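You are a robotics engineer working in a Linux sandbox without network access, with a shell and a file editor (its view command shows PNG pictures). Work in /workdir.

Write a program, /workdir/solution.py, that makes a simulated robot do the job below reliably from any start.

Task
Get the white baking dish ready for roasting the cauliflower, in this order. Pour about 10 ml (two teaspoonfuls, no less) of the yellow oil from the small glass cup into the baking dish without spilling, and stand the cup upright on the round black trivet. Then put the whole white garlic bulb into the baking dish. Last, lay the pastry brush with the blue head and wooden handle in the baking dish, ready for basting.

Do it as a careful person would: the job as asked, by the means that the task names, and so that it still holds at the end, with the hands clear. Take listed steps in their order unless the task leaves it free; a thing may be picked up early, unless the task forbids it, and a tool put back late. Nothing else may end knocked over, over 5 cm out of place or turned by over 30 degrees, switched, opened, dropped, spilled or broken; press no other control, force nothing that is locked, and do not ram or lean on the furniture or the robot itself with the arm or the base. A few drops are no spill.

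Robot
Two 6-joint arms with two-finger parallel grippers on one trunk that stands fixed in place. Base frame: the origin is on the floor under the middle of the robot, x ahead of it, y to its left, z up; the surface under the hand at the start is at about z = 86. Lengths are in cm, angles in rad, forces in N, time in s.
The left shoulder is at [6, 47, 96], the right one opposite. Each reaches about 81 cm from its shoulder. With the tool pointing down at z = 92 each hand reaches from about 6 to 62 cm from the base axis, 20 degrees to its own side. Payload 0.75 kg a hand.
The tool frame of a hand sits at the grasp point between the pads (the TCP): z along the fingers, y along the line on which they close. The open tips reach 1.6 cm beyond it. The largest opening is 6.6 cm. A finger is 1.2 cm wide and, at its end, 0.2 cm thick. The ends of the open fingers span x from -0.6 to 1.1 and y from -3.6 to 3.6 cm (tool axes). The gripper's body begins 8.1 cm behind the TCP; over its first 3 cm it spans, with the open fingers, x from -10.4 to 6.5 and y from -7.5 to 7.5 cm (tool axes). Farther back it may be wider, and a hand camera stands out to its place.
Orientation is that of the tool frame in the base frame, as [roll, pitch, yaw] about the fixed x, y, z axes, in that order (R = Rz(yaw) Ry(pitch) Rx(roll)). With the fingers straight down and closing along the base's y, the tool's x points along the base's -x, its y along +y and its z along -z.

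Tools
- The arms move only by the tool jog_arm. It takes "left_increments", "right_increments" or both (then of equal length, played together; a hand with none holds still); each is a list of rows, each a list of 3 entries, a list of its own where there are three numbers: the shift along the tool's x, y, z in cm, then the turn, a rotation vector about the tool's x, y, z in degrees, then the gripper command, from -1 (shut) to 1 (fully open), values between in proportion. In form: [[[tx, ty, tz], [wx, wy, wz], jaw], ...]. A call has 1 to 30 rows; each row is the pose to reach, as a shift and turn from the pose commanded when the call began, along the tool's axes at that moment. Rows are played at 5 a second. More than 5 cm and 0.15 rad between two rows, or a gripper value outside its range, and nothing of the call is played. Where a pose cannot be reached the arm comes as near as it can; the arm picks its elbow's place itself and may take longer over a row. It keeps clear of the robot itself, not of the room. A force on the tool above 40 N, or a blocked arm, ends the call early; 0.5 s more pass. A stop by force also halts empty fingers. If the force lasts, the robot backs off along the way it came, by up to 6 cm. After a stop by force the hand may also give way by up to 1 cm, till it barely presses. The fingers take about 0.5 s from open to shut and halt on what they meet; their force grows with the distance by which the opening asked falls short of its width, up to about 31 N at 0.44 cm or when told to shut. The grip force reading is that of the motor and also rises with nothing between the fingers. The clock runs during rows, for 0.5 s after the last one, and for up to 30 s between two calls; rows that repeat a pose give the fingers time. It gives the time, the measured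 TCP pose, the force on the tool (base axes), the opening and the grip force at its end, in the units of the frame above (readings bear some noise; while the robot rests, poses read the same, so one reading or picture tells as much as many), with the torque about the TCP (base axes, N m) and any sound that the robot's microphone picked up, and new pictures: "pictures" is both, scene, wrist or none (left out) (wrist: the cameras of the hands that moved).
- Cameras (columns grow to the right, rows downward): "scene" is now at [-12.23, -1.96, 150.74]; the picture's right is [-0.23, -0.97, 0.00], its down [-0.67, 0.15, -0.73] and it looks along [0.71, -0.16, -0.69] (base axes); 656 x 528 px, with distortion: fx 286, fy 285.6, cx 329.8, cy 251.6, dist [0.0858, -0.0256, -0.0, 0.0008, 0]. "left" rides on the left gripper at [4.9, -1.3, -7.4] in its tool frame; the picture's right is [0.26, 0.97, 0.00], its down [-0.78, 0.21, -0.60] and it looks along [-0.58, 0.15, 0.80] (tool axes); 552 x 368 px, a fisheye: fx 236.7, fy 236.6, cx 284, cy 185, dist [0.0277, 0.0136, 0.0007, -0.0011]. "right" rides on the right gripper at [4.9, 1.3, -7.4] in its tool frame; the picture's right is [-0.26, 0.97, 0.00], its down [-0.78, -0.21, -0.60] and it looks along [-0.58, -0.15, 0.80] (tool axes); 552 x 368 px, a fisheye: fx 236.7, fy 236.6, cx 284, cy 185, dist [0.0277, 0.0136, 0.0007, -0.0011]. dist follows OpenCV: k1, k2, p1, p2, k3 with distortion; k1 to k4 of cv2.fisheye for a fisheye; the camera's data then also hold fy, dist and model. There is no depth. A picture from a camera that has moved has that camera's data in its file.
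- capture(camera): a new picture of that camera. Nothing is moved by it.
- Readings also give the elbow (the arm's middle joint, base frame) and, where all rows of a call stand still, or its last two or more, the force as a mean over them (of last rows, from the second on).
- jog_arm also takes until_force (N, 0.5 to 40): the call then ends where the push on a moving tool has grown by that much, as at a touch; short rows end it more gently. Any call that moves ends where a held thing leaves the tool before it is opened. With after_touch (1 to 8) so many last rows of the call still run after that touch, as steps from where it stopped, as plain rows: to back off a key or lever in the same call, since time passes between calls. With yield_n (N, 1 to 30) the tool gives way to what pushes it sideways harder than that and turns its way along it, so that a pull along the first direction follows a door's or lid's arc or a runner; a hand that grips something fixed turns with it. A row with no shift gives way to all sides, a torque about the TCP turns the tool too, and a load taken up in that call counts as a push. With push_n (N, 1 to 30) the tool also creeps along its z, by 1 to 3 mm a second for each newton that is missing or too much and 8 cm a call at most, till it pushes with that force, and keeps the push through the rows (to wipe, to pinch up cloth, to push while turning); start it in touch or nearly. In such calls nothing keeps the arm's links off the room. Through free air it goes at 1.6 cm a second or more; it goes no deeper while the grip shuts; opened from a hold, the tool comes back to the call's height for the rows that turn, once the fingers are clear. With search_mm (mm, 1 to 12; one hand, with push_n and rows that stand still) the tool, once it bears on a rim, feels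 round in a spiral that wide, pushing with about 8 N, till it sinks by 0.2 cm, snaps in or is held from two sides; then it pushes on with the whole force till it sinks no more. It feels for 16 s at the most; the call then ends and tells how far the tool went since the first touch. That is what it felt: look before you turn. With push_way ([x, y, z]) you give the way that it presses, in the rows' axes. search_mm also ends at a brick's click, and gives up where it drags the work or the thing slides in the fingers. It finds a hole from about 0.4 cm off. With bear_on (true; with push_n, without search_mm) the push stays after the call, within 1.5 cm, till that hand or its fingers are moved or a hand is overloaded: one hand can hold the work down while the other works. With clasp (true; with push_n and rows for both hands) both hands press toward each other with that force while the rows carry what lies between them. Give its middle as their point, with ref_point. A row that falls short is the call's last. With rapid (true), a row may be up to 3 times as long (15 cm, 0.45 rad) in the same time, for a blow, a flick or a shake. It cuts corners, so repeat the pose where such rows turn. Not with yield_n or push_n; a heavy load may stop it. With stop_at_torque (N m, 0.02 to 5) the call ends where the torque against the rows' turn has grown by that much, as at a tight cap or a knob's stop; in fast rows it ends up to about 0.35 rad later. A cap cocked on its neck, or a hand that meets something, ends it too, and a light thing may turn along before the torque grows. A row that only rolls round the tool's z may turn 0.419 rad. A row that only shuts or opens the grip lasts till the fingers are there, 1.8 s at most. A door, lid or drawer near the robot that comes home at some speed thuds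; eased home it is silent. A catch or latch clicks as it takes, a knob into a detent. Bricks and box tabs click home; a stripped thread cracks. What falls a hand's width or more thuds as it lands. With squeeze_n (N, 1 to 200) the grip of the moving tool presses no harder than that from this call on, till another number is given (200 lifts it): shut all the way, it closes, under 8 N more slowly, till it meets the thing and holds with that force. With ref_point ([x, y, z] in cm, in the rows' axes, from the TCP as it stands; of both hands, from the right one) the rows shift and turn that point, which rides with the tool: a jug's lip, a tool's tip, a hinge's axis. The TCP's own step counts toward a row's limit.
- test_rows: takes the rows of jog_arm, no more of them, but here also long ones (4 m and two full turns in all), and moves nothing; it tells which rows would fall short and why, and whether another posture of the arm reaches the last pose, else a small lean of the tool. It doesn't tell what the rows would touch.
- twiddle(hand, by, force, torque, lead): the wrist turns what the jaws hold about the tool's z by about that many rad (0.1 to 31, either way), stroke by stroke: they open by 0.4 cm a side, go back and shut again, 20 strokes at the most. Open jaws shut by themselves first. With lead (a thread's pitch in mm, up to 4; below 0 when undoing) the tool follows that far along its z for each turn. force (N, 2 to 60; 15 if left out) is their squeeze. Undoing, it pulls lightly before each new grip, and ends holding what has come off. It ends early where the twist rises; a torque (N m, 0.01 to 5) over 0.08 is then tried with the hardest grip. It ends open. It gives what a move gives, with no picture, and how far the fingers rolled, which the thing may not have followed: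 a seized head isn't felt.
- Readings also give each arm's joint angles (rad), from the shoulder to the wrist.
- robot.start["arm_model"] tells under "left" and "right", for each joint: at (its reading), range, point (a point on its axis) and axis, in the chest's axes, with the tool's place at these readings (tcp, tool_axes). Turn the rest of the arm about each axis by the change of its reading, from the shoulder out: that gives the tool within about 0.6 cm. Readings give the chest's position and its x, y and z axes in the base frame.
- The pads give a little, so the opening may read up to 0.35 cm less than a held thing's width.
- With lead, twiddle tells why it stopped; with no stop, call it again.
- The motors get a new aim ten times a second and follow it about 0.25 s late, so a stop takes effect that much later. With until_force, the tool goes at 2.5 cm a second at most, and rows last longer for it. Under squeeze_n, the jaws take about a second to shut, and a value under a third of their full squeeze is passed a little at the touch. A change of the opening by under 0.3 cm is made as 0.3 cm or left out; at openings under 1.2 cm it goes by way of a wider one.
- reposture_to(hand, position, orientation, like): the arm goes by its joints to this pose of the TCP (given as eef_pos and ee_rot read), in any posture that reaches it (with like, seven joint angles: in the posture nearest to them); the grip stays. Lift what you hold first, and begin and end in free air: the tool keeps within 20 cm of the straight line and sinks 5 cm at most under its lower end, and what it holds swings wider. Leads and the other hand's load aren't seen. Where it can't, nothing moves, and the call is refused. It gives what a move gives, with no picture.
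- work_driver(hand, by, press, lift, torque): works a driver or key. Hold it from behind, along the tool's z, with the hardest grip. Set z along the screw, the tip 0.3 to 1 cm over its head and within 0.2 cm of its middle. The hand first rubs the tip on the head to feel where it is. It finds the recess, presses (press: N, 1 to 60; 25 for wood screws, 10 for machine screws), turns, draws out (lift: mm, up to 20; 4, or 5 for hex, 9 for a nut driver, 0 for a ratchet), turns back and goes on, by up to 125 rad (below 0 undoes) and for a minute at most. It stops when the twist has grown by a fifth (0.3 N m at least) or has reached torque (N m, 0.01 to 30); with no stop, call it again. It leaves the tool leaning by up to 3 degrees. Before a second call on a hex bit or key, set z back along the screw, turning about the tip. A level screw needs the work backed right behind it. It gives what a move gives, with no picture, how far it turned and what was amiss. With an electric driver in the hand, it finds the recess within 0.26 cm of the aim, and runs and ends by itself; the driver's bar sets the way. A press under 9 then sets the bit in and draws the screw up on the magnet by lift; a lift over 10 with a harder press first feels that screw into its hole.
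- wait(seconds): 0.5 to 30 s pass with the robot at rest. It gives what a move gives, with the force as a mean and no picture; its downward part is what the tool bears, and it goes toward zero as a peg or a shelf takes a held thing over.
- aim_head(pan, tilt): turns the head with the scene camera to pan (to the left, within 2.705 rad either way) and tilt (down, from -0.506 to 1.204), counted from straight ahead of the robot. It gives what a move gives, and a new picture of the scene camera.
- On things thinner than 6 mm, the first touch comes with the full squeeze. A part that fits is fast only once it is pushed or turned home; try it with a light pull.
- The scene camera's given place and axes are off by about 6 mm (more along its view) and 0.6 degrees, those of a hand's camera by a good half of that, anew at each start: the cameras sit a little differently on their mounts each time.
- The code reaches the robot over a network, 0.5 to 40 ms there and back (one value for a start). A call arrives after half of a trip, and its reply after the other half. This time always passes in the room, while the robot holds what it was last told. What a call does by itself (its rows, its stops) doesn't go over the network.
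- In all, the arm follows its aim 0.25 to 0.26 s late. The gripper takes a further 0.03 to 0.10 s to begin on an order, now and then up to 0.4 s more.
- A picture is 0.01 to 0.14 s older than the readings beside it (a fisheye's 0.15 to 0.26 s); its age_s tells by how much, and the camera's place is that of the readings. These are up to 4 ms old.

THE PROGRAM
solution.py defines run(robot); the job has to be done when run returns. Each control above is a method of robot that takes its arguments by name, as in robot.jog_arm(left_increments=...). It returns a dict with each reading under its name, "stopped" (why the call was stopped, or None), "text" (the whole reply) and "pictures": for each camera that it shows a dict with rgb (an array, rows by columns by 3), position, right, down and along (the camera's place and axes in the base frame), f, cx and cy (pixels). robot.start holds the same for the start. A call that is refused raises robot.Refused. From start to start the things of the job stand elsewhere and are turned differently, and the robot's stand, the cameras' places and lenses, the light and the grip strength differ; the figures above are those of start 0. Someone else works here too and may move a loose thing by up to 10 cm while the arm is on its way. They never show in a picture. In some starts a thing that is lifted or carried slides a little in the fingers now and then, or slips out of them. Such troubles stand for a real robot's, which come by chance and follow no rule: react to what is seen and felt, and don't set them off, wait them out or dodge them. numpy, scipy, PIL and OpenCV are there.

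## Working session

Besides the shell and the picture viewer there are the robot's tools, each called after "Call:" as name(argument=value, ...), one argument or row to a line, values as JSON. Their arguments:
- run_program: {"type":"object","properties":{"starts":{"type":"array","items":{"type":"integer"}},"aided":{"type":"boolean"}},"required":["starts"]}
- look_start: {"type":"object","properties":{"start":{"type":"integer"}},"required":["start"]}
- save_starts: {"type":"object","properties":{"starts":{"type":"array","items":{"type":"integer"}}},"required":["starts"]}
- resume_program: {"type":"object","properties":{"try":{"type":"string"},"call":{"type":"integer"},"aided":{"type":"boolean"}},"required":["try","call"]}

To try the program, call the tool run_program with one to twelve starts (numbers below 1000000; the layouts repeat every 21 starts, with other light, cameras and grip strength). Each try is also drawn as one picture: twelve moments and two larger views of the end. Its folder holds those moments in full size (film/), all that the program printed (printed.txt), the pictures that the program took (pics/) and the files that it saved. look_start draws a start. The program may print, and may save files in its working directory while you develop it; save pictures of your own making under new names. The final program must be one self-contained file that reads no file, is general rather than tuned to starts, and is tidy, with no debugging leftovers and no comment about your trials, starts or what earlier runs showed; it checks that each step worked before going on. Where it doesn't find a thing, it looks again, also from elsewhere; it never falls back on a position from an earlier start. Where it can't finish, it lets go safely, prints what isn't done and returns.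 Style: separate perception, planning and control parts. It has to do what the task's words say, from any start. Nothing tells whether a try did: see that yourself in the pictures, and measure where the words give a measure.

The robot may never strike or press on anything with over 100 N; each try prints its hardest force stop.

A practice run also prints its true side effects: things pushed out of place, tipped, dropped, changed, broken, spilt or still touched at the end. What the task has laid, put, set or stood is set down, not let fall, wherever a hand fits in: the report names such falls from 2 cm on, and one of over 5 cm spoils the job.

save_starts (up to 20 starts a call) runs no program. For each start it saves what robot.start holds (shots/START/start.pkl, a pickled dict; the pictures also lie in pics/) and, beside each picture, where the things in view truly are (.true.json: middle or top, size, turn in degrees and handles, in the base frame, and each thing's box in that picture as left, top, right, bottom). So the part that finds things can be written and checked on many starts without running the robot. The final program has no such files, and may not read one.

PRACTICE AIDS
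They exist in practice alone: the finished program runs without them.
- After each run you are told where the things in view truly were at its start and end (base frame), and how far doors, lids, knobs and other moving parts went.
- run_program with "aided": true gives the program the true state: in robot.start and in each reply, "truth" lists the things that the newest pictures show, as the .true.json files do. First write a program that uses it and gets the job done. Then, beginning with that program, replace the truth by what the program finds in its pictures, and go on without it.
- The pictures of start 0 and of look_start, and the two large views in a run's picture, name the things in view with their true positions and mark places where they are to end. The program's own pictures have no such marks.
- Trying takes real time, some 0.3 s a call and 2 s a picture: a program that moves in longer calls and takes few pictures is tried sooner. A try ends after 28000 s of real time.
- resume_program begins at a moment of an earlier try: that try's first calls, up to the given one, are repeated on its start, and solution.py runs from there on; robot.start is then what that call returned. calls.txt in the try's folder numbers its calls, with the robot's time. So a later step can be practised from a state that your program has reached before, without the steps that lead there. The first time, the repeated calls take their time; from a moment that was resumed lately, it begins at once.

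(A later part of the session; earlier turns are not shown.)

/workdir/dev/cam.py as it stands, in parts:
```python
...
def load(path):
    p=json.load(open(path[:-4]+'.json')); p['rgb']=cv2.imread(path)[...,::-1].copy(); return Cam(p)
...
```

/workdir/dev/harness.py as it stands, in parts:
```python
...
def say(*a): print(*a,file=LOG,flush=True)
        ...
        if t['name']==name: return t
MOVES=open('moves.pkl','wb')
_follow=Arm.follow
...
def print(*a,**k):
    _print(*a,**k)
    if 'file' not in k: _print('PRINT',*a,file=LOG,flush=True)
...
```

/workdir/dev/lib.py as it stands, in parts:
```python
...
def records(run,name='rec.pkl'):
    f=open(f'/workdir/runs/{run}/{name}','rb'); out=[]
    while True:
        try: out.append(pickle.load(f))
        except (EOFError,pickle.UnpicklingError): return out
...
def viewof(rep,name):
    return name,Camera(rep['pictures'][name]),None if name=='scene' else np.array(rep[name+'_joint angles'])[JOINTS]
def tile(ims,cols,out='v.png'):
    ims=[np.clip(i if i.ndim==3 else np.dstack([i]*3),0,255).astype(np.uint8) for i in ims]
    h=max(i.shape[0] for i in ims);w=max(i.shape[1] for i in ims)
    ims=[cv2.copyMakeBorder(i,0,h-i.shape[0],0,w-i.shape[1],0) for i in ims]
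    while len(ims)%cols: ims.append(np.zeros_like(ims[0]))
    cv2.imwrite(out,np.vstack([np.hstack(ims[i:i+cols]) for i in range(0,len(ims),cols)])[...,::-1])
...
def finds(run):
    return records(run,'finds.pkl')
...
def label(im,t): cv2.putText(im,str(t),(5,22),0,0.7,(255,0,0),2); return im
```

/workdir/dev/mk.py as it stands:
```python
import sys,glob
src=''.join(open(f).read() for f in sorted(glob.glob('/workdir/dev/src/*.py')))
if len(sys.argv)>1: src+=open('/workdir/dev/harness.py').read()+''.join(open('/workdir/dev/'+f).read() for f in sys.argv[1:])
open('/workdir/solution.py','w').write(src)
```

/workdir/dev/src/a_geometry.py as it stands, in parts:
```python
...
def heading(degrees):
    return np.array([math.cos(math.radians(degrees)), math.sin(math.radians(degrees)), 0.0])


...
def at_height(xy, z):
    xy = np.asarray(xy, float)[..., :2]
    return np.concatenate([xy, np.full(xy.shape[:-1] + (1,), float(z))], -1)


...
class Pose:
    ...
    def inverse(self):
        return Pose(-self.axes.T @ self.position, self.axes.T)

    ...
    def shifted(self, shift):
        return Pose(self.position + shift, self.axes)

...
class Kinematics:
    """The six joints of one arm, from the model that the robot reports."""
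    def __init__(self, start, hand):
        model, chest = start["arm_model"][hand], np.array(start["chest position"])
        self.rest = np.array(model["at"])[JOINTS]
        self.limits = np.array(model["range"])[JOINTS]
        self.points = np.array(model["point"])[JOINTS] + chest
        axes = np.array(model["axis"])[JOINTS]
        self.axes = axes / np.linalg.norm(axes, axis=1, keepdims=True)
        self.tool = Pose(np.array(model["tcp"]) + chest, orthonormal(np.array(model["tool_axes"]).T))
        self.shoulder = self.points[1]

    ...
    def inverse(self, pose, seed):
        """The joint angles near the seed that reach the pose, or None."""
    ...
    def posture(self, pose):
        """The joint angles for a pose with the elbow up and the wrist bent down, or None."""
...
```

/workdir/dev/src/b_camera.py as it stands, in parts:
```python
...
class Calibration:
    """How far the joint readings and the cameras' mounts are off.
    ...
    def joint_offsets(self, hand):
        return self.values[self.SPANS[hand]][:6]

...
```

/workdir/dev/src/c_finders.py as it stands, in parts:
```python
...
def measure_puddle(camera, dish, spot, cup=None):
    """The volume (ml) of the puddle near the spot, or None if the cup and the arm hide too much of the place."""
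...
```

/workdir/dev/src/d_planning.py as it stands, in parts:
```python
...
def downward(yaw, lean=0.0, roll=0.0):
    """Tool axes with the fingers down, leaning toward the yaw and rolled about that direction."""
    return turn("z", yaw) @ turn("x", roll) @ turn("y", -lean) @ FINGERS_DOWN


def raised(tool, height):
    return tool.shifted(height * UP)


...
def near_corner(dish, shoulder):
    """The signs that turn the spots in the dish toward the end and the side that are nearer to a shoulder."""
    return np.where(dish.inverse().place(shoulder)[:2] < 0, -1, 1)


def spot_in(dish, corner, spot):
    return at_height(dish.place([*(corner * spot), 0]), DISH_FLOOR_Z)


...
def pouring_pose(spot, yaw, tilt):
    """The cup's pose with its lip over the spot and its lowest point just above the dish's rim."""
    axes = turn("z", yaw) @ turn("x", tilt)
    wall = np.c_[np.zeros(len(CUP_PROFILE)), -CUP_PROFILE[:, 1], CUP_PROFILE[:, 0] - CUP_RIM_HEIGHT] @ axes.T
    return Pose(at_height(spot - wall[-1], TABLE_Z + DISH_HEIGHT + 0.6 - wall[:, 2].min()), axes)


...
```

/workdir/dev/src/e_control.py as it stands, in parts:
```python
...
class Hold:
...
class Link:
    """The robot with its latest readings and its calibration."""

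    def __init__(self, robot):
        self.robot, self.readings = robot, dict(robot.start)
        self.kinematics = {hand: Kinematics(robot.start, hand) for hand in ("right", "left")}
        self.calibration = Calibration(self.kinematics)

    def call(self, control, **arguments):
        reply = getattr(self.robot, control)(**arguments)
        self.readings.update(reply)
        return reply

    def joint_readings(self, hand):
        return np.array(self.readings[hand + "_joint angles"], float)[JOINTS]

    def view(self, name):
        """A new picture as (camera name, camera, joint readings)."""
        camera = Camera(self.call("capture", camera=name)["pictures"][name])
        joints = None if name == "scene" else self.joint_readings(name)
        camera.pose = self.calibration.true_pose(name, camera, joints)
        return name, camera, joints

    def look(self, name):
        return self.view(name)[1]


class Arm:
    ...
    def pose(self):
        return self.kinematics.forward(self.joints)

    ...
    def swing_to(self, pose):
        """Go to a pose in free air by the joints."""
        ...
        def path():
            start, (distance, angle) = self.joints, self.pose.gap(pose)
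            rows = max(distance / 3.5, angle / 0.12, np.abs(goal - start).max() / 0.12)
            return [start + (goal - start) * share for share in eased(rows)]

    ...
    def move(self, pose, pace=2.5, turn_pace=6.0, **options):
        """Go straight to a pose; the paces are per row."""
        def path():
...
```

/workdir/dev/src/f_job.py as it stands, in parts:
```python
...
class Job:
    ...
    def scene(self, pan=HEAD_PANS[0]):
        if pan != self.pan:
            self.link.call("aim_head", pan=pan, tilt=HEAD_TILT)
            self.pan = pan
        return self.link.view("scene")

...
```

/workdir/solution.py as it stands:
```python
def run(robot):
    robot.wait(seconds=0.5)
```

```bash
cd /workdir/dev; cat > res.py <<'EOF'
"""python res.py RUN CALL expfile : builds solution.py that resumes with the job's state of that moment"""
import base64,subprocess
from lib import *
run_,call,exp=sys.argv[1],int(sys.argv[2]),sys.argv[3]
R=records(run_); st=R[0][4]
S=dict(model={k:st[k] for k in ('arm_model','chest position')},cal=np.load(f'/workdir/runs/{run_}/cal.npy').tolist())
last={}
for n,name,tag,kw,rep in R:
    if n<=call: last.update({k:v for k,v in rep.items() if k not in('pictures',)})
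S['readings']={k:v for k,v in last.items() if k!='truth'}
M=records(run_,'moves.pkl'); S['lag']={}; S['jaw']={}
cal=Calibration({h:Kinematics(st,h) for h in ('right','left')}); cal.values=np.array(S['cal'])
for h in ('right','left'):
    q=np.array(last[h+'_joint angles'])[JOINTS]+cal.joint_offsets(h)
    m=min((m for m in M if m[0]==h),key=lambda m:np.abs(m[2]-q).max()); S['lag'][h]=m[4].tolist(); S['jaw'][h]=m[6]
S['finds']={}
for f in finds(run_):
    if f[1]<=call and f[5] is not None: S['finds'][f[0]]=[np.array(x).tolist() for x in f[5]] if isinstance(f[5],tuple) else np.array(f[5]).tolist()
open('x_state.py','w').write('STATE='+repr(S)+'''
def restore(robot):
    robot.start={**STATE['readings'],**robot.start,**STATE['model']}
    job=Job(robot); job.link.calibration.values=np.array(STATE['cal']); job.pan=HEAD_PANS[0]
    for a in (job.right,job.left):
        a.command=job.link.joint_readings(a.hand)-STATE['lag'][a.hand]; a.jaw=STATE['jaw'][a.hand]
    F={k:(Pose(np.array(v[0]),np.array(v[1])) if isinstance(v,list) and len(v)==2 else np.array(v)) for k,v in STATE['finds'].items()}
    job.dish=F.get('find_dish'); job.trivet=F.get('find_trivet'); job.corner=near_corner(job.dish,job.right.kinematics.shoulder)
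    if 'find_held_cup' in F and job.right.jaw==SHUT: job.right.hold=Hold(job.right.pose.inverse()@F['find_held_cup'],job.right.pose,0.08)
    return job
''')
subprocess.run(['python','mk.py','x_state.py']+sys.argv[3:])
EOF
cat > x_p1.py <<'EOF'
def watch_pose(target, eye_xy_dir, dist, z):
    # left tool pose whose camera looks roughly at the target
    pos=at_height(target-dist*heading(eye_xy_dir),z)
    return Pose(pos,downward(eye_xy_dir,LEAN))
LEAN=45
def experiment(robot):
    job=restore(robot); arm=job.right
    spot=spot_in(job.dish,job.corner,PUDDLE_SPOT); yaw=69
    say('spot',spot)
    job.left.swing_to(Pose(at_height(spot+np.array([6,16,0]),104),downward(-70,30)))
    job.left.move(Pose(at_height(spot+np.array([8,9,0]),95),downward(-90,50)))
    def tip(tilt,**o): arm.move(pouring_pose(spot,yaw,tilt)@arm.hold.held.inverse(),**o)
    tip(36,turn_pace=4.0); job.link.look('left')
    tip(55,turn_pace=4.0,hold=0)
    for i in range(5):
        job.link.look('left'); measure_puddle(job.scene()[1],job.dish,spot,arm.pose@arm.hold.held); robot.wait(seconds=0.8)
    tip(27,hold=0); job.link.look('left')
    arm.move(raised(pouring_pose(spot,yaw,0),1.4)@arm.hold.held.inverse()); job.link.look('left'); job.link.look('right')
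    arm.move(arm.pose.shifted(np.array([0,-12,4]))); job.link.look('left')
    measure_puddle(job.scene()[1],job.dish,spot,arm.pose@arm.hold.held)
EOF
python res.py 016_start15 52 x_p1.py; python - <<'EOF'
import sys; sys.path.insert(0,'/workdir/dev')
from lib import *
R=records('016_start15'); K=Kinematics(R[0][4],'left')
exec(open('/workdir/dev/x_state.py').read().split('\n')[0])
d=STATE['finds']['find_dish']; dish=Pose(np.array(d[0]),np.array(d[1])); spot=spot_in(dish,near_corner(dish,np.array([6,-47,96])),PUDDLE_SPOT); print(spot,STATE['lag'],STATE['jaw'])
for p in (Pose(at_height(spot+np.array([6,16,0]),104),downward(-70,30)),Pose(at_height(spot+np.array([8,9,0]),95),downward(-90,50)),Pose(at_height(spot+np.array([-2,11,0]),95),downward(-60,45))): print(K.posture(p))
EOF
```

```text
[40.67 -7.25 86.6 ] {'right': [-0.002705046465009575, 0.030423186506137956, -0.0035327325695528877, -0.007611648460446742, 0.004011770762112232, -0.00023916948436769614], 'left': [0.004046118876196908, 0.011798389580889523, -0.004369425390284398, 0.0028534268385591866, -0.0009891888237982815, 0.0028837073281859724]} {'right': -1.0, 'left': -0.1}
[ 0.66  0.4   1.17  0.3   1.13 -0.63]
[ 0.61  0.67  1.18  0.9   0.93 -1.38]
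[ 0.88  0.27  1.79  0.38  0.32 -0.48]
```

```bash
cd /workdir/dev; sed -i 's/np.array(\[6,16,0\]),104),downward(-70,30)/np.array([2,20,0]),104),downward(-80,20)/; s/np.array(\[8,9,0\]),95),downward(-90,50)/np.array([2,14,0]),95),downward(-85,22)/' x_p1.py; python res.py 016_start15 52 x_p1.py
```

```text
(no output)
```

Call:
resume_program(
  try="016_start15",
  call=52,
  aided=true,
)

```text
start 15: the program ran to its end; ended at 111 s after 28 calls; force stops 0; side effects: oil cup is still touched; picture: runs/021_start15/film.png
truly, at the start (base frame, cm): glass oil cup middle [66.6, -20.1, 88.2], turned 88.0 degrees; baking dish middle [37.3, -4.0, 88.7], turned -179.0 degrees; trivet middle [32.9, -43.5, 86.9], turned -135.0 degrees; garlic bulb middle [33.4, -24.8, 88.6], turned 71.0 degrees; pastry brush middle [39.1, 24.6, 86.6], turned 133.0 degrees; hot plate dial middle [59.4, 55.5, 89.2], turned to -0.0 degrees (shut 0.0, open -240.0); steel pot middle [73.5, 58.5, 99.9], turned -90.0 degrees; seasoning dish middle [58.2, -21.8, 87.2], turned -91.0 degrees; pepper dish middle [58.8, -9.8, 87.2], turned -90.0 degrees; hot plate middle [73.4, 58.5, 89.7], turned -90.0 degrees
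truly, at the end (base frame, cm): glass oil cup middle [36.8, -18.0, 100.0], turned 114.0 degrees; baking dish middle [37.3, -4.0, 88.7], turned -179.0 degrees; trivet middle [32.9, -43.5, 86.9], turned -135.0 degrees; garlic bulb middle [33.4, -24.8, 88.6], turned 71.0 degrees; pastry brush middle [39.1, 24.6, 86.6], turned 133.0 degrees; salt dish middle [59.0, 1.0, 87.2], turned -91.0 degrees; pepper dish middle [58.8, -9.8, 87.2], turned -90.0 degrees; seasoning dish middle [58.2, -21.8, 87.2], turned -91.0 degrees; parmesan bowl middle [79.0, 5.7, 88.2], turned -90.0 degrees; cauliflower middle [77.6, 20.5, 91.2], turned -90.0 degrees; butter bowl middle [78.0, -6.9, 88.1], turned -90.0 degrees; butter pat middle [78.2, -8.5, 87.6]; butter pat middle [80.4, -6.1, 88.2]
truly, parts that move: hot plate dial turns from 0 (shut) to -240 (open) degrees: -0 at the start, -0 to -0 on the way, -0 at the end
```

```bash
cd /workdir/dev; cat ../runs/021_start15/log.txt | cut -c1-160; ls ../runs/021_start15/pics; python - <<'EOF'
from lib import *
R=records('021_start15')
ims=[label(cv2.resize(rep['pictures']['left']['rgb'][40:260,120:450].copy(),None,fx=2,fy=2,interpolation=cv2.INTER_CUBIC),n) for n,name,tag,kw,rep in R if name=='capture' and kw['camera']=='left']
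tile(ims,3)
EOF
```

```text
spot [40.67 -7.25 86.6 ]
#1 t90.0 l [ 42.7  12.7 104. ] err [ 0.  -0.3  0.1] [ 0.  0. -0.] q [ 1.2  0.2  1.3 -0.8] w 2.99 
#2 t92.3 l [42.7  6.7 95. ] err [ 0.1 -0.1  0.1] [ 0. -1. -0.] q [ 1.3  0.3  1.1 -0.8] w 2.99 
#3 t95.5 r [34.5 -4.9 98.4] err [-0.  -0.1  0.1] [-0. -0.  0.] q [ 1.5  0.6  1.1 -0.6] w 0.4 
#5 t97.4 r [36.1 -5.5 99. ] err [ 0.2 -0.1  0.1] [-0. -0. -0.] q [ 1.4  0.9  1.4 -0.6] w 0.4 
    measure_puddle s 3.50 q0.00 0.0s | true None
    measure_puddle s 9.20 q0.00 0.0s | true None
    measure_puddle s 10.90 q0.00 0.0s | true None
    measure_puddle s 11.04 q0.00 0.0s | true None
    measure_puddle s 11.06 q0.00 0.0s | true None
#21 t106.2 r [34.  -4.7 98. ] err [ 0.2 -0.1  0.4] [ 0. -1. -0.] q [ 1.5  0.5  1.  -0.5] w 0.4 
#23 t108.6 r [33.6 -4.6 97.2] err [-0.1  0.1  0.2] [ 0. -0. -0.] q [ 1.6 -0.1  0.8 -0.1] w 0.4 
#26 t111.1 r [ 33.4 -16.5 101.4] err [-0.2  0.1 -0.2] [0. 0. 0.] q [ 1.9  0.   0.8 -0.4] w 0.4 
    measure_puddle s 11.49 q0.00 0.0s | true None
067_scene.json
067_scene.png
072_left.json
072_left.png
075_left.json
075_left.png
076_scene.json
076_scene.png
078_left.json
078_left.png
079_scene.json
079_scene.png
081_left.json
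081_left.png
082_scene.json
082_scene.png
084_left.json
084_left.png
085_scene.json
085_scene.png
087_left.json
087_left.png
088_scene.json
088_scene.png
091_left.json
091_left.png
094_left.json
094_left.png
095_right.json
095_right.png
097_left.json
097_left.png
098_scene.json
098_scene.png
```

View /workdir/dev/v.png

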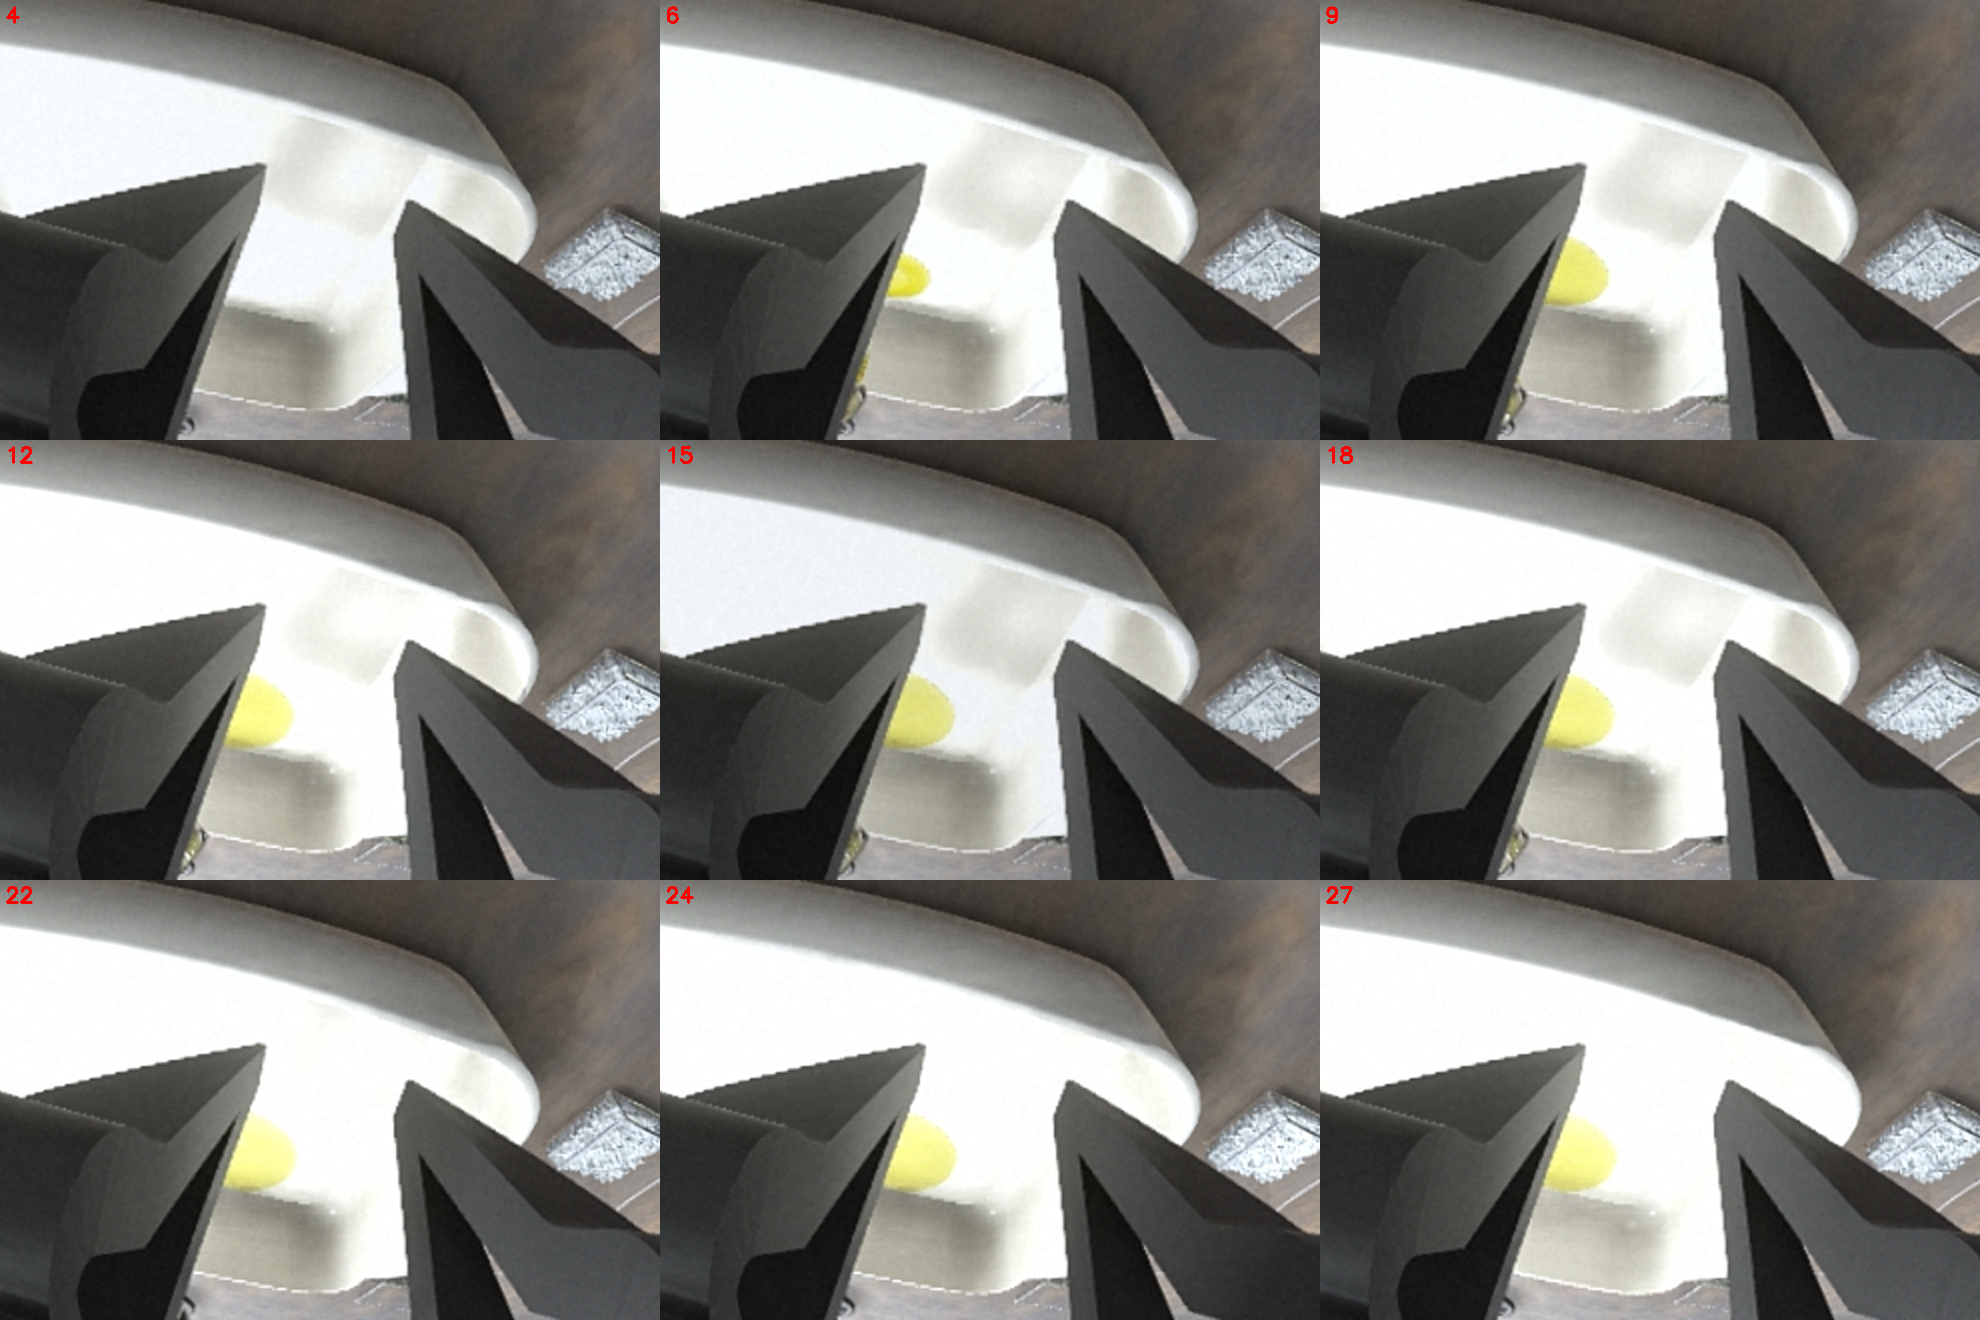

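```bash
cd /workdir/dev; cat > x_p1.py <<'EOF'
def experiment(robot):
    job=restore(robot); arm=job.right
    spot=spot_in(job.dish,job.corner,PUDDLE_SPOT); yaw=69
    job.left.jaw=OPEN
    job.left.swing_to(Pose(at_height(spot+np.array([2,20,0]),104),downward(-80,20)))
    job.left.move(Pose(at_height(spot+np.array([0,10,0]),94.5),downward(-95,45)))
    def tip(tilt,**o): arm.move(pouring_pose(spot,yaw,tilt)@arm.hold.held.inverse(),**o)
    tip(41,turn_pace=4.0); job.link.look('left')
    for t in (46,49,52,55):
        tip(t,turn_pace=4.0,hold=0)
        for i in range(3):
            job.link.look('left'); robot.wait(seconds=0.6)
        measure_puddle(job.scene()[1],job.dish,spot,arm.pose@arm.hold.held)
    tip(27,hold=0); job.link.look('left')
    arm.move(raised(pouring_pose(spot,yaw,0),1.4)@arm.hold.held.inverse()); job.link.look('left'); job.link.look('right')
    arm.move(arm.pose.shifted(np.array([0,-12,4]))); job.link.look('left')
    measure_puddle(job.scene()[1],job.dish,spot,arm.pose@arm.hold.held)
EOF
python res.py 016_start15 52 x_p1.py
```

```text
(no output)
```

Call:
resume_program(
  try="016_start15",
  call=52,
)

```text
start 15: the program ran to its end; ended at 120 s after 44 calls; force stops 0; side effects: oil cup is still touched; something was spilt; picture: runs/022_start15/film.png
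truly, at the start (base frame, cm): glass oil cup middle [66.6, -20.1, 88.2], turned 88.0 degrees; baking dish middle [37.3, -4.0, 88.7], turned -179.0 degrees; trivet middle [32.9, -43.5, 86.9], turned -135.0 degrees; garlic bulb middle [33.4, -24.8, 88.6], turned 71.0 degrees; pastry brush middle [39.1, 24.6, 86.6], turned 133.0 degrees; hot plate dial middle [59.4, 55.5, 89.2], turned to -0.0 degrees (shut 0.0, open -240.0); steel pot middle [73.5, 58.5, 99.9], turned -90.0 degrees; seasoning dish middle [58.2, -21.8, 87.2], turned -91.0 degrees; pepper dish middle [58.8, -9.8, 87.2], turned -90.0 degrees; hot plate middle [73.4, 58.5, 89.7], turned -90.0 degrees
truly, at the end (base frame, cm): glass oil cup middle [37.1, -18.1, 100.1], turned 114.0 degrees; baking dish middle [37.3, -4.0, 88.7], turned -179.0 degrees; trivet middle [32.9, -43.5, 86.9], turned -135.0 degrees; garlic bulb middle [33.4, -24.8, 88.6], turned 71.0 degrees; pastry brush middle [39.1, 24.6, 86.6], turned 133.0 degrees; salt dish middle [59.0, 1.0, 87.2], turned -91.0 degrees; pepper dish middle [58.8, -9.8, 87.2], turned -90.0 degrees; seasoning dish middle [58.2, -21.8, 87.2], turned -91.0 degrees; parmesan bowl middle [79.0, 5.7, 88.2], turned -90.0 degrees; butter bowl middle [78.0, -6.9, 88.1], turned -90.0 degrees; butter pat middle [78.2, -8.5, 87.6]; cauliflower middle [77.6, 20.5, 91.2], turned -90.0 degrees; butter pat middle [80.4, -6.1, 88.2]
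truly, parts that move: hot plate dial turns from 0 (shut) to -240 (open) degrees: -0 at the start, -0 to -0 on the way, -0 at the end
```

```bash
cd /workdir/dev; cat ../runs/022_start15/log.txt | cut -c1-160; python - <<'EOF'
from lib import *
R=records('022_start15')
ims=[label(cv2.resize(rep['pictures']['left']['rgb'][::-1,::-1][140:330,170:390].copy(),None,fx=2.2,fy=2.2,interpolation=cv2.INTER_CUBIC),n) for n,name,tag,kw,rep in R if name=='capture' and kw['camera']=='left']
tile(ims,4)
EOF
```

```text
#1 t90.0 l [ 42.7  12.7 104. ] err [-0.  -0.2  0.1] [-0. -0. -0.] q [ 1.2  0.2  1.3 -0.8] w 6.6 
#2 t92.5 l [40.7  2.7 94.5] err [ 0.2 -0.1  0.1] [ 0. -0.  0.] q [ 1.5  0.8  0.9 -1.4] w 6.6 
#3 t95.9 r [34.9 -5.1 98.6] err [-0.  -0.1  0.1] [-0. -0.  0.] q [ 1.4  0.7  1.2 -0.6] w 0.4 
#5 t97.2 r [35.3 -5.2 98.8] err [ 0.1 -0.1  0.1] [ 0. -0. -0.] q [ 1.4  0.8  1.3 -0.6] w 0.4 
    measure_puddle s 0.00 q0.00 0.1s | true None
#13 t101.5 r [35.5 -5.3 98.8] err [ 0.  0. -0.] [ 0. -0.  0.] q [ 1.4  0.8  1.3 -0.6] w 0.4 
    measure_puddle s 3.24 q0.00 0.0s | true None
#21 t105.9 r [35.8 -5.4 98.9] err [-0. -0.  0.] [-0. -0.  0.] q [ 1.4  0.9  1.3 -0.6] w 0.4 
    measure_puddle s 6.74 q0.00 0.0s | true None
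#29 t110.2 r [36.1 -5.5 99. ] err [-0.1  0.1  0. ] [-0. -0.  0.] q [ 1.4  0.9  1.4 -0.6] w 0.4 
    measure_puddle s 10.37 q0.00 0.0s | true None
#37 t115.6 r [34.  -4.7 98. ] err [ 0.1 -0.   0.4] [ 0. -0. -0.] q [ 1.5  0.5  1.  -0.5] w 0.4 
#39 t117.9 r [33.6 -4.6 97.2] err [ 0.  -0.   0.2] [ 0. -0.  0.] q [ 1.6 -0.1  0.8 -0.2] w 0.4 
#42 t120.5 r [ 33.6 -16.6 101.4] err [-0.  -0.  -0.1] [ 0.  0. -0.] q [ 1.9  0.   0.8 -0.4] w 0.4 
    measure_puddle s 10.44 q0.00 0.1s | true None
```

View /workdir/dev/v.png

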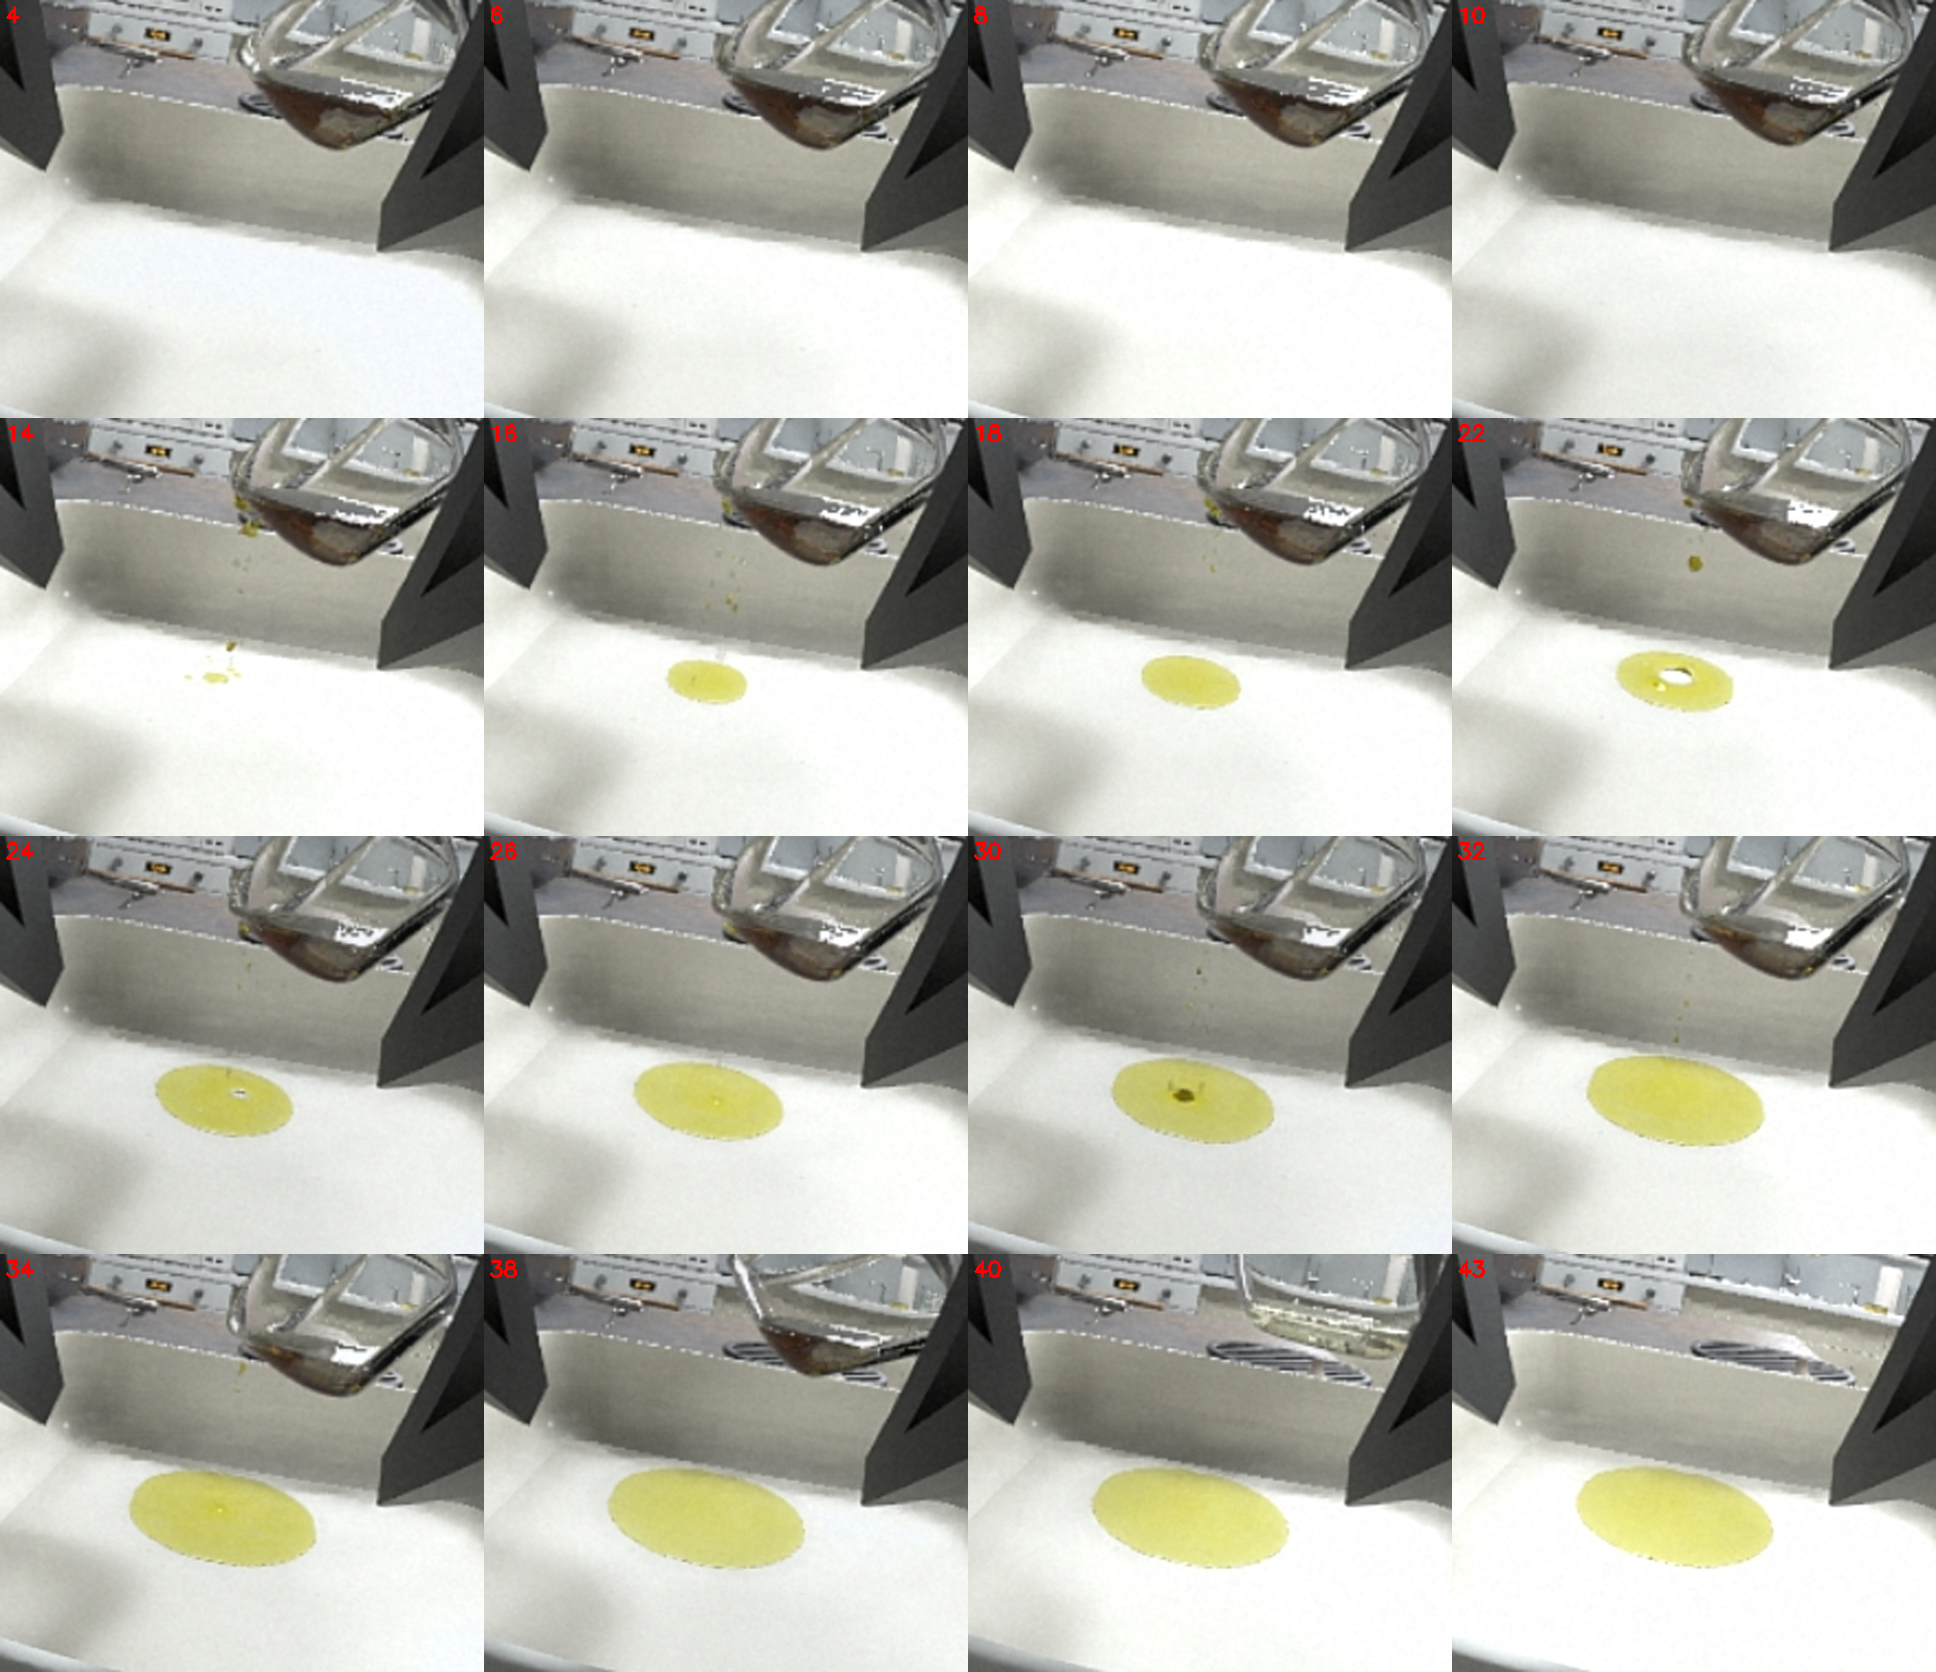

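```bash
cd /workdir/dev; cat > x_p1.py <<'EOF'
def experiment(robot):
    job=restore(robot); arm=job.right
    spot=spot_in(job.dish,job.corner,PUDDLE_SPOT); yaw=69
    def tip(tilt,dz=0,**o): arm.move(raised(pouring_pose(spot,yaw,tilt),dz)@arm.hold.held.inverse(),**o)
    def m(): measure_puddle(job.scene()[1],job.dish,spot,arm.pose@arm.hold.held); say(TRUTH.get('glass oil cup'))
    exec(PLAN)
    arm.move(raised(pouring_pose(spot,yaw,0),1.4)@arm.hold.held.inverse())
    arm.move(arm.pose.shifted(np.array([0,-12,4])))
    m()
EOF
cat > x_plan.py <<'EOF'
PLAN='''
tip(30,turn_pace=4.0); tip(41,-4.2,pace=1.0)
for t in (46,49,52,55):
    tip(t,-4.2,turn_pace=4.0,hold=0); robot.wait(seconds=2.7); m()
tip(27,-2,hold=0)
'''
EOF
python res.py 016_start15 52 x_p1.py x_plan.py
```

```text
(no output)
```

Call:
resume_program(
  try="016_start15",
  call=52,
  aided=true,
)

```text
start 15: the program ran to its end; ended at 115 s after 18 calls; force stops 0; side effects: oil cup is still touched; picture: runs/023_start15/film.png
truly, at the start (base frame, cm): glass oil cup middle [66.6, -20.1, 88.2], turned 88.0 degrees; baking dish middle [37.3, -4.0, 88.7], turned -179.0 degrees; trivet middle [32.9, -43.5, 86.9], turned -135.0 degrees; garlic bulb middle [33.4, -24.8, 88.6], turned 71.0 degrees; pastry brush middle [39.1, 24.6, 86.6], turned 133.0 degrees; hot plate dial middle [59.4, 55.5, 89.2], turned to -0.0 degrees (shut 0.0, open -240.0); steel pot middle [73.5, 58.5, 99.9], turned -90.0 degrees; seasoning dish middle [58.2, -21.8, 87.2], turned -91.0 degrees; pepper dish middle [58.8, -9.8, 87.2], turned -90.0 degrees; hot plate middle [73.4, 58.5, 89.7], turned -90.0 degrees
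truly, at the end (base frame, cm): glass oil cup middle [37.1, -18.0, 100.2], turned 114.0 degrees; baking dish middle [37.3, -4.0, 88.7], turned -179.0 degrees; trivet middle [32.9, -43.5, 86.9], turned -135.0 degrees; garlic bulb middle [33.4, -24.8, 88.6], turned 71.0 degrees; pastry brush middle [39.1, 24.6, 86.6], turned 133.0 degrees; seasoning dish middle [58.2, -21.8, 87.2], turned -91.0 degrees; pepper dish middle [58.8, -9.8, 87.2], turned -90.0 degrees; salt dish middle [59.0, 1.0, 87.2], turned -91.0 degrees; hot plate dial middle [59.4, 55.5, 89.2], turned to -0.0 degrees (shut 0.0, open -240.0); steel pot middle [73.5, 58.5, 99.9], turned -90.0 degrees
truly, parts that move: hot plate dial turns from 0 (shut) to -240 (open) degrees: -0 at the start, -0 to -0 on the way, -0 at the end
```

```bash
cat /workdir/runs/023_start15/log.txt | cut -c1-160
```

```text
#1 t89.0 r [34.2 -4.8 98.1] err [-0.  -0.1  0.2] [-0. -0.  0.] q [ 1.5  0.5  1.1 -0.5] w 0.4 
#2 t91.2 r [34.9 -5.1 94.4] err [-0.  -0.2 -0. ] [-0. -0. -0.] q [ 1.5  0.7  1.1 -0.7] w 0.4 
#3 t92.5 r [35.3 -5.2 94.6] err [-0.   0.  -0.1] [-0. -0.  0.] q [ 1.5  0.8  1.2 -0.7] w 0.4 
    measure_puddle s None q0.00 0.1s | true None
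{'name': 'glass oil cup', 'centre': [37.1, -5.9, 91.3], 'size': [8.0, 8.0, 4.4], 'yaw': 103.0, 'tilt': 45, 'foot_top_z': [85.8, 96.8]}
#6 t96.7 r [35.5 -5.3 94.6] err [ 0.1 -0.  -0.1] [0. 0. 0.] q [ 1.5  0.9  1.2 -0.7] w 0.4 
    measure_puddle s None q0.00 0.1s | true None
{'name': 'glass oil cup', 'centre': [37.2, -6.0, 91.3], 'size': [8.0, 8.0, 4.4], 'yaw': 102.0, 'tilt': 48, 'foot_top_z': [85.7, 96.9]}
#9 t100.9 r [35.8 -5.4 94.7] err [0.  0.  0.1] [ 0. -0. -0.] q [ 1.5  0.9  1.2 -0.7] w 0.4 
    measure_puddle s None q0.00 0.0s | true None
{'name': 'glass oil cup', 'centre': [37.3, -6.0, 91.4], 'size': [8.0, 8.0, 4.4], 'yaw': 100.0, 'tilt': 51, 'foot_top_z': [85.6, 97.1]}
#12 t105.0 r [36.1 -5.5 94.8] err [-0.1 -0.1  0. ] [-0. -0.  0.] q [ 1.4  0.9  1.3 -0.7] w 0.4 
    measure_puddle s None q0.00 0.0s | true None
{'name': 'glass oil cup', 'centre': [37.3, -6.1, 91.4], 'size': [8.0, 8.0, 4.4], 'yaw': 98.0, 'tilt': 54, 'foot_top_z': [85.6, 97.2]}
#15 t110.2 r [34.  -4.7 96. ] err [0.1 0.  0.5] [ 0. -0. -0.] q [ 1.6  0.5  1.  -0.5] w 0.4 
#16 t112.5 r [33.6 -4.6 97.2] err [-0.   0.1  0.3] [ 0. -0. -0.] q [ 1.6 -0.1  0.8 -0.1] w 0.4 
#17 t115.0 r [ 33.5 -16.5 101.5] err [-0.1 -0.1 -0. ] [ 0.  0. -0.] q [ 1.9  0.   0.8 -0.4] w 0.4 
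    measure_puddle s 12.91 q0.00 0.0s | true None
{'name': 'glass oil cup', 'centre': [37.1, -18.0, 100.2], 'size': [8.0, 8.0, 4.4], 'yaw': 114.0, 'tilt': 3, 'foot_top_z': [97.7, 102.8]}
```

```bash
cd /workdir/dev; cat > x_p1.py <<'EOF'
def watch(arm,spot,yaw,elev=42,dist=28):
    axes=downward(yaw,90-elev-18)
    eye=spot-dist*(math.cos(math.radians(elev))*heading(yaw)-math.sin(math.radians(elev))*UP)
    return Pose(eye-axes@np.array([4.9,-1.3,-7.4]),axes)
def experiment(robot):
    job=restore(robot); arm=job.right
    spot=spot_in(job.dish,job.corner,(-2,0)); yaw=69
    job.left.jaw=OPEN; job.left.swing_to(watch(job.left,spot,-85))
    def tip(tilt,dz=0,**o): arm.move(raised(pouring_pose(spot,yaw,tilt),dz)@arm.hold.held.inverse(),**o)
    def m():
        c=arm.pose@arm.hold.held; v=measure_puddle(job.link.look('left'),job.dish,spot,c); t=TRUTH.get('glass oil cup')
        say('M',round(math.degrees(math.acos(c.axes[2,2])),2),t and (t['tilt'],t['centre']),v)
    exec(PLAN)
    arm.move(raised(pouring_pose(spot,yaw,0),1.4)@arm.hold.held.inverse())
    arm.move(arm.pose.shifted(np.array([0,-14,4])))
    m(); measure_puddle(job.scene()[1],job.dish,spot,arm.pose@arm.hold.held)
EOF
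cat > x_plan.py <<'EOF'
PLAN='''
tip(30,turn_pace=4.0); tip(41,-4.2,pace=1.0)
for t in (46,49,52,55,58,61,64,68,72,76,80,85,90,96):
    tip(t,-4.2,turn_pace=4.0,hold=0); robot.wait(seconds=2.7); m()
tip(60,-3,hold=0); tip(27,-2,hold=0)
'''
EOF
python res.py 016_start15 52 x_p1.py x_plan.py
```

```text
(no output)
```

Call:
resume_program(
  try="016_start15",
  call=52,
  aided=true,
)

```text
start 15: the program ran to its end; ended at 165 s after 51 calls; force stops 0; side effects: oil cup is still touched; picture: runs/024_start15/film.png
truly, at the start (base frame, cm): glass oil cup middle [66.6, -20.1, 88.2], turned 88.0 degrees; baking dish middle [37.3, -4.0, 88.7], turned -179.0 degrees; trivet middle [32.9, -43.5, 86.9], turned -135.0 degrees; garlic bulb middle [33.4, -24.8, 88.6], turned 71.0 degrees; pastry brush middle [39.1, 24.6, 86.6], turned 133.0 degrees; hot plate dial middle [59.4, 55.5, 89.2], turned to -0.0 degrees (shut 0.0, open -240.0); steel pot middle [73.5, 58.5, 99.9], turned -90.0 degrees; seasoning dish middle [58.2, -21.8, 87.2], turned -91.0 degrees; pepper dish middle [58.8, -9.8, 87.2], turned -90.0 degrees; hot plate middle [73.4, 58.5, 89.7], turned -90.0 degrees
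truly, at the end (base frame, cm): glass oil cup middle [34.8, -16.8, 99.9], turned 115.0 degrees; baking dish middle [37.3, -4.0, 88.7], turned -179.0 degrees; trivet middle [32.9, -43.5, 86.9], turned -135.0 degrees; garlic bulb middle [33.4, -24.8, 88.6], turned 71.0 degrees; pastry brush middle [39.1, 24.6, 86.6], turned 133.0 degrees; salt dish middle [59.0, 1.0, 87.2], turned -91.0 degrees; pepper dish middle [58.8, -9.8, 87.2], turned -90.0 degrees; seasoning dish middle [58.2, -21.8, 87.2], turned -91.0 degrees; cauliflower middle [77.6, 20.5, 91.2], turned -90.0 degrees; parmesan bowl middle [79.0, 5.7, 88.2], turned -90.0 degrees; butter bowl middle [78.0, -6.9, 88.1], turned -90.0 degrees; butter pat middle [78.2, -8.5, 87.6]
truly, parts that move: hot plate dial turns from 0 (shut) to -240 (open) degrees: -0 at the start, -0 to -0 on the way, -0 at the end
```

```bash
cd /workdir/dev; grep -E '^M|STOP|puddle s' /workdir/runs/024_start15/log.txt | cut -c1-160;  python - <<'EOF'
from lib import *
R=records('024_start15')
ims=[label(cv2.resize(rep['pictures']['left']['rgb'][::-1,::-1][150:350,150:400].copy(),None,fx=1.9,fy=1.9,interpolation=cv2.INTER_CUBIC),n) for n,name,tag,kw,rep in R if name=='capture' and kw['camera']=='left']
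tile(ims,4)
EOF
```

```text
M 45.92 (45, [34.9, -2.8, 91.3]) 0.0
M 49.17 (48, [35.0, -2.7, 91.3]) 3.4753700000000007
M 51.96 (51, [35.1, -2.8, 91.4]) 9.583940000000002
M 54.64 (54, [35.2, -2.7, 91.5]) 12.058240000000003
M 57.86 (57, [35.4, -2.8, 91.4]) 15.719750000000003
M 61.04 (60, [35.6, -2.8, 91.6]) 18.171350000000004
M 64.09 (63, [35.6, -3.0, 91.5]) 19.914710000000003
M 68.43 (67, [35.8, -3.0, 91.6]) 23.042770000000004
M 72.01 (71, [36.1, -3.1, 91.6]) 24.920060000000003
M 75.96 (75, [36.2, -3.2, 91.7]) 25.115280000000006
M 79.95 (79, [36.5, -3.3, 91.7]) 22.736320000000006
M 85.07 (84, [36.7, -3.3, 92.0]) 21.408370000000005
M 89.98 (89, [37.1, -3.4, 92.0]) 23.172160000000005
M 95.86 (95, [37.4, -3.6, 92.3]) 22.815770000000004
M 0.26 (3, [34.8, -16.8, 99.9]) 25.344550000000005
    measure_puddle s 27.28 q0.00 0.0s | true None
```

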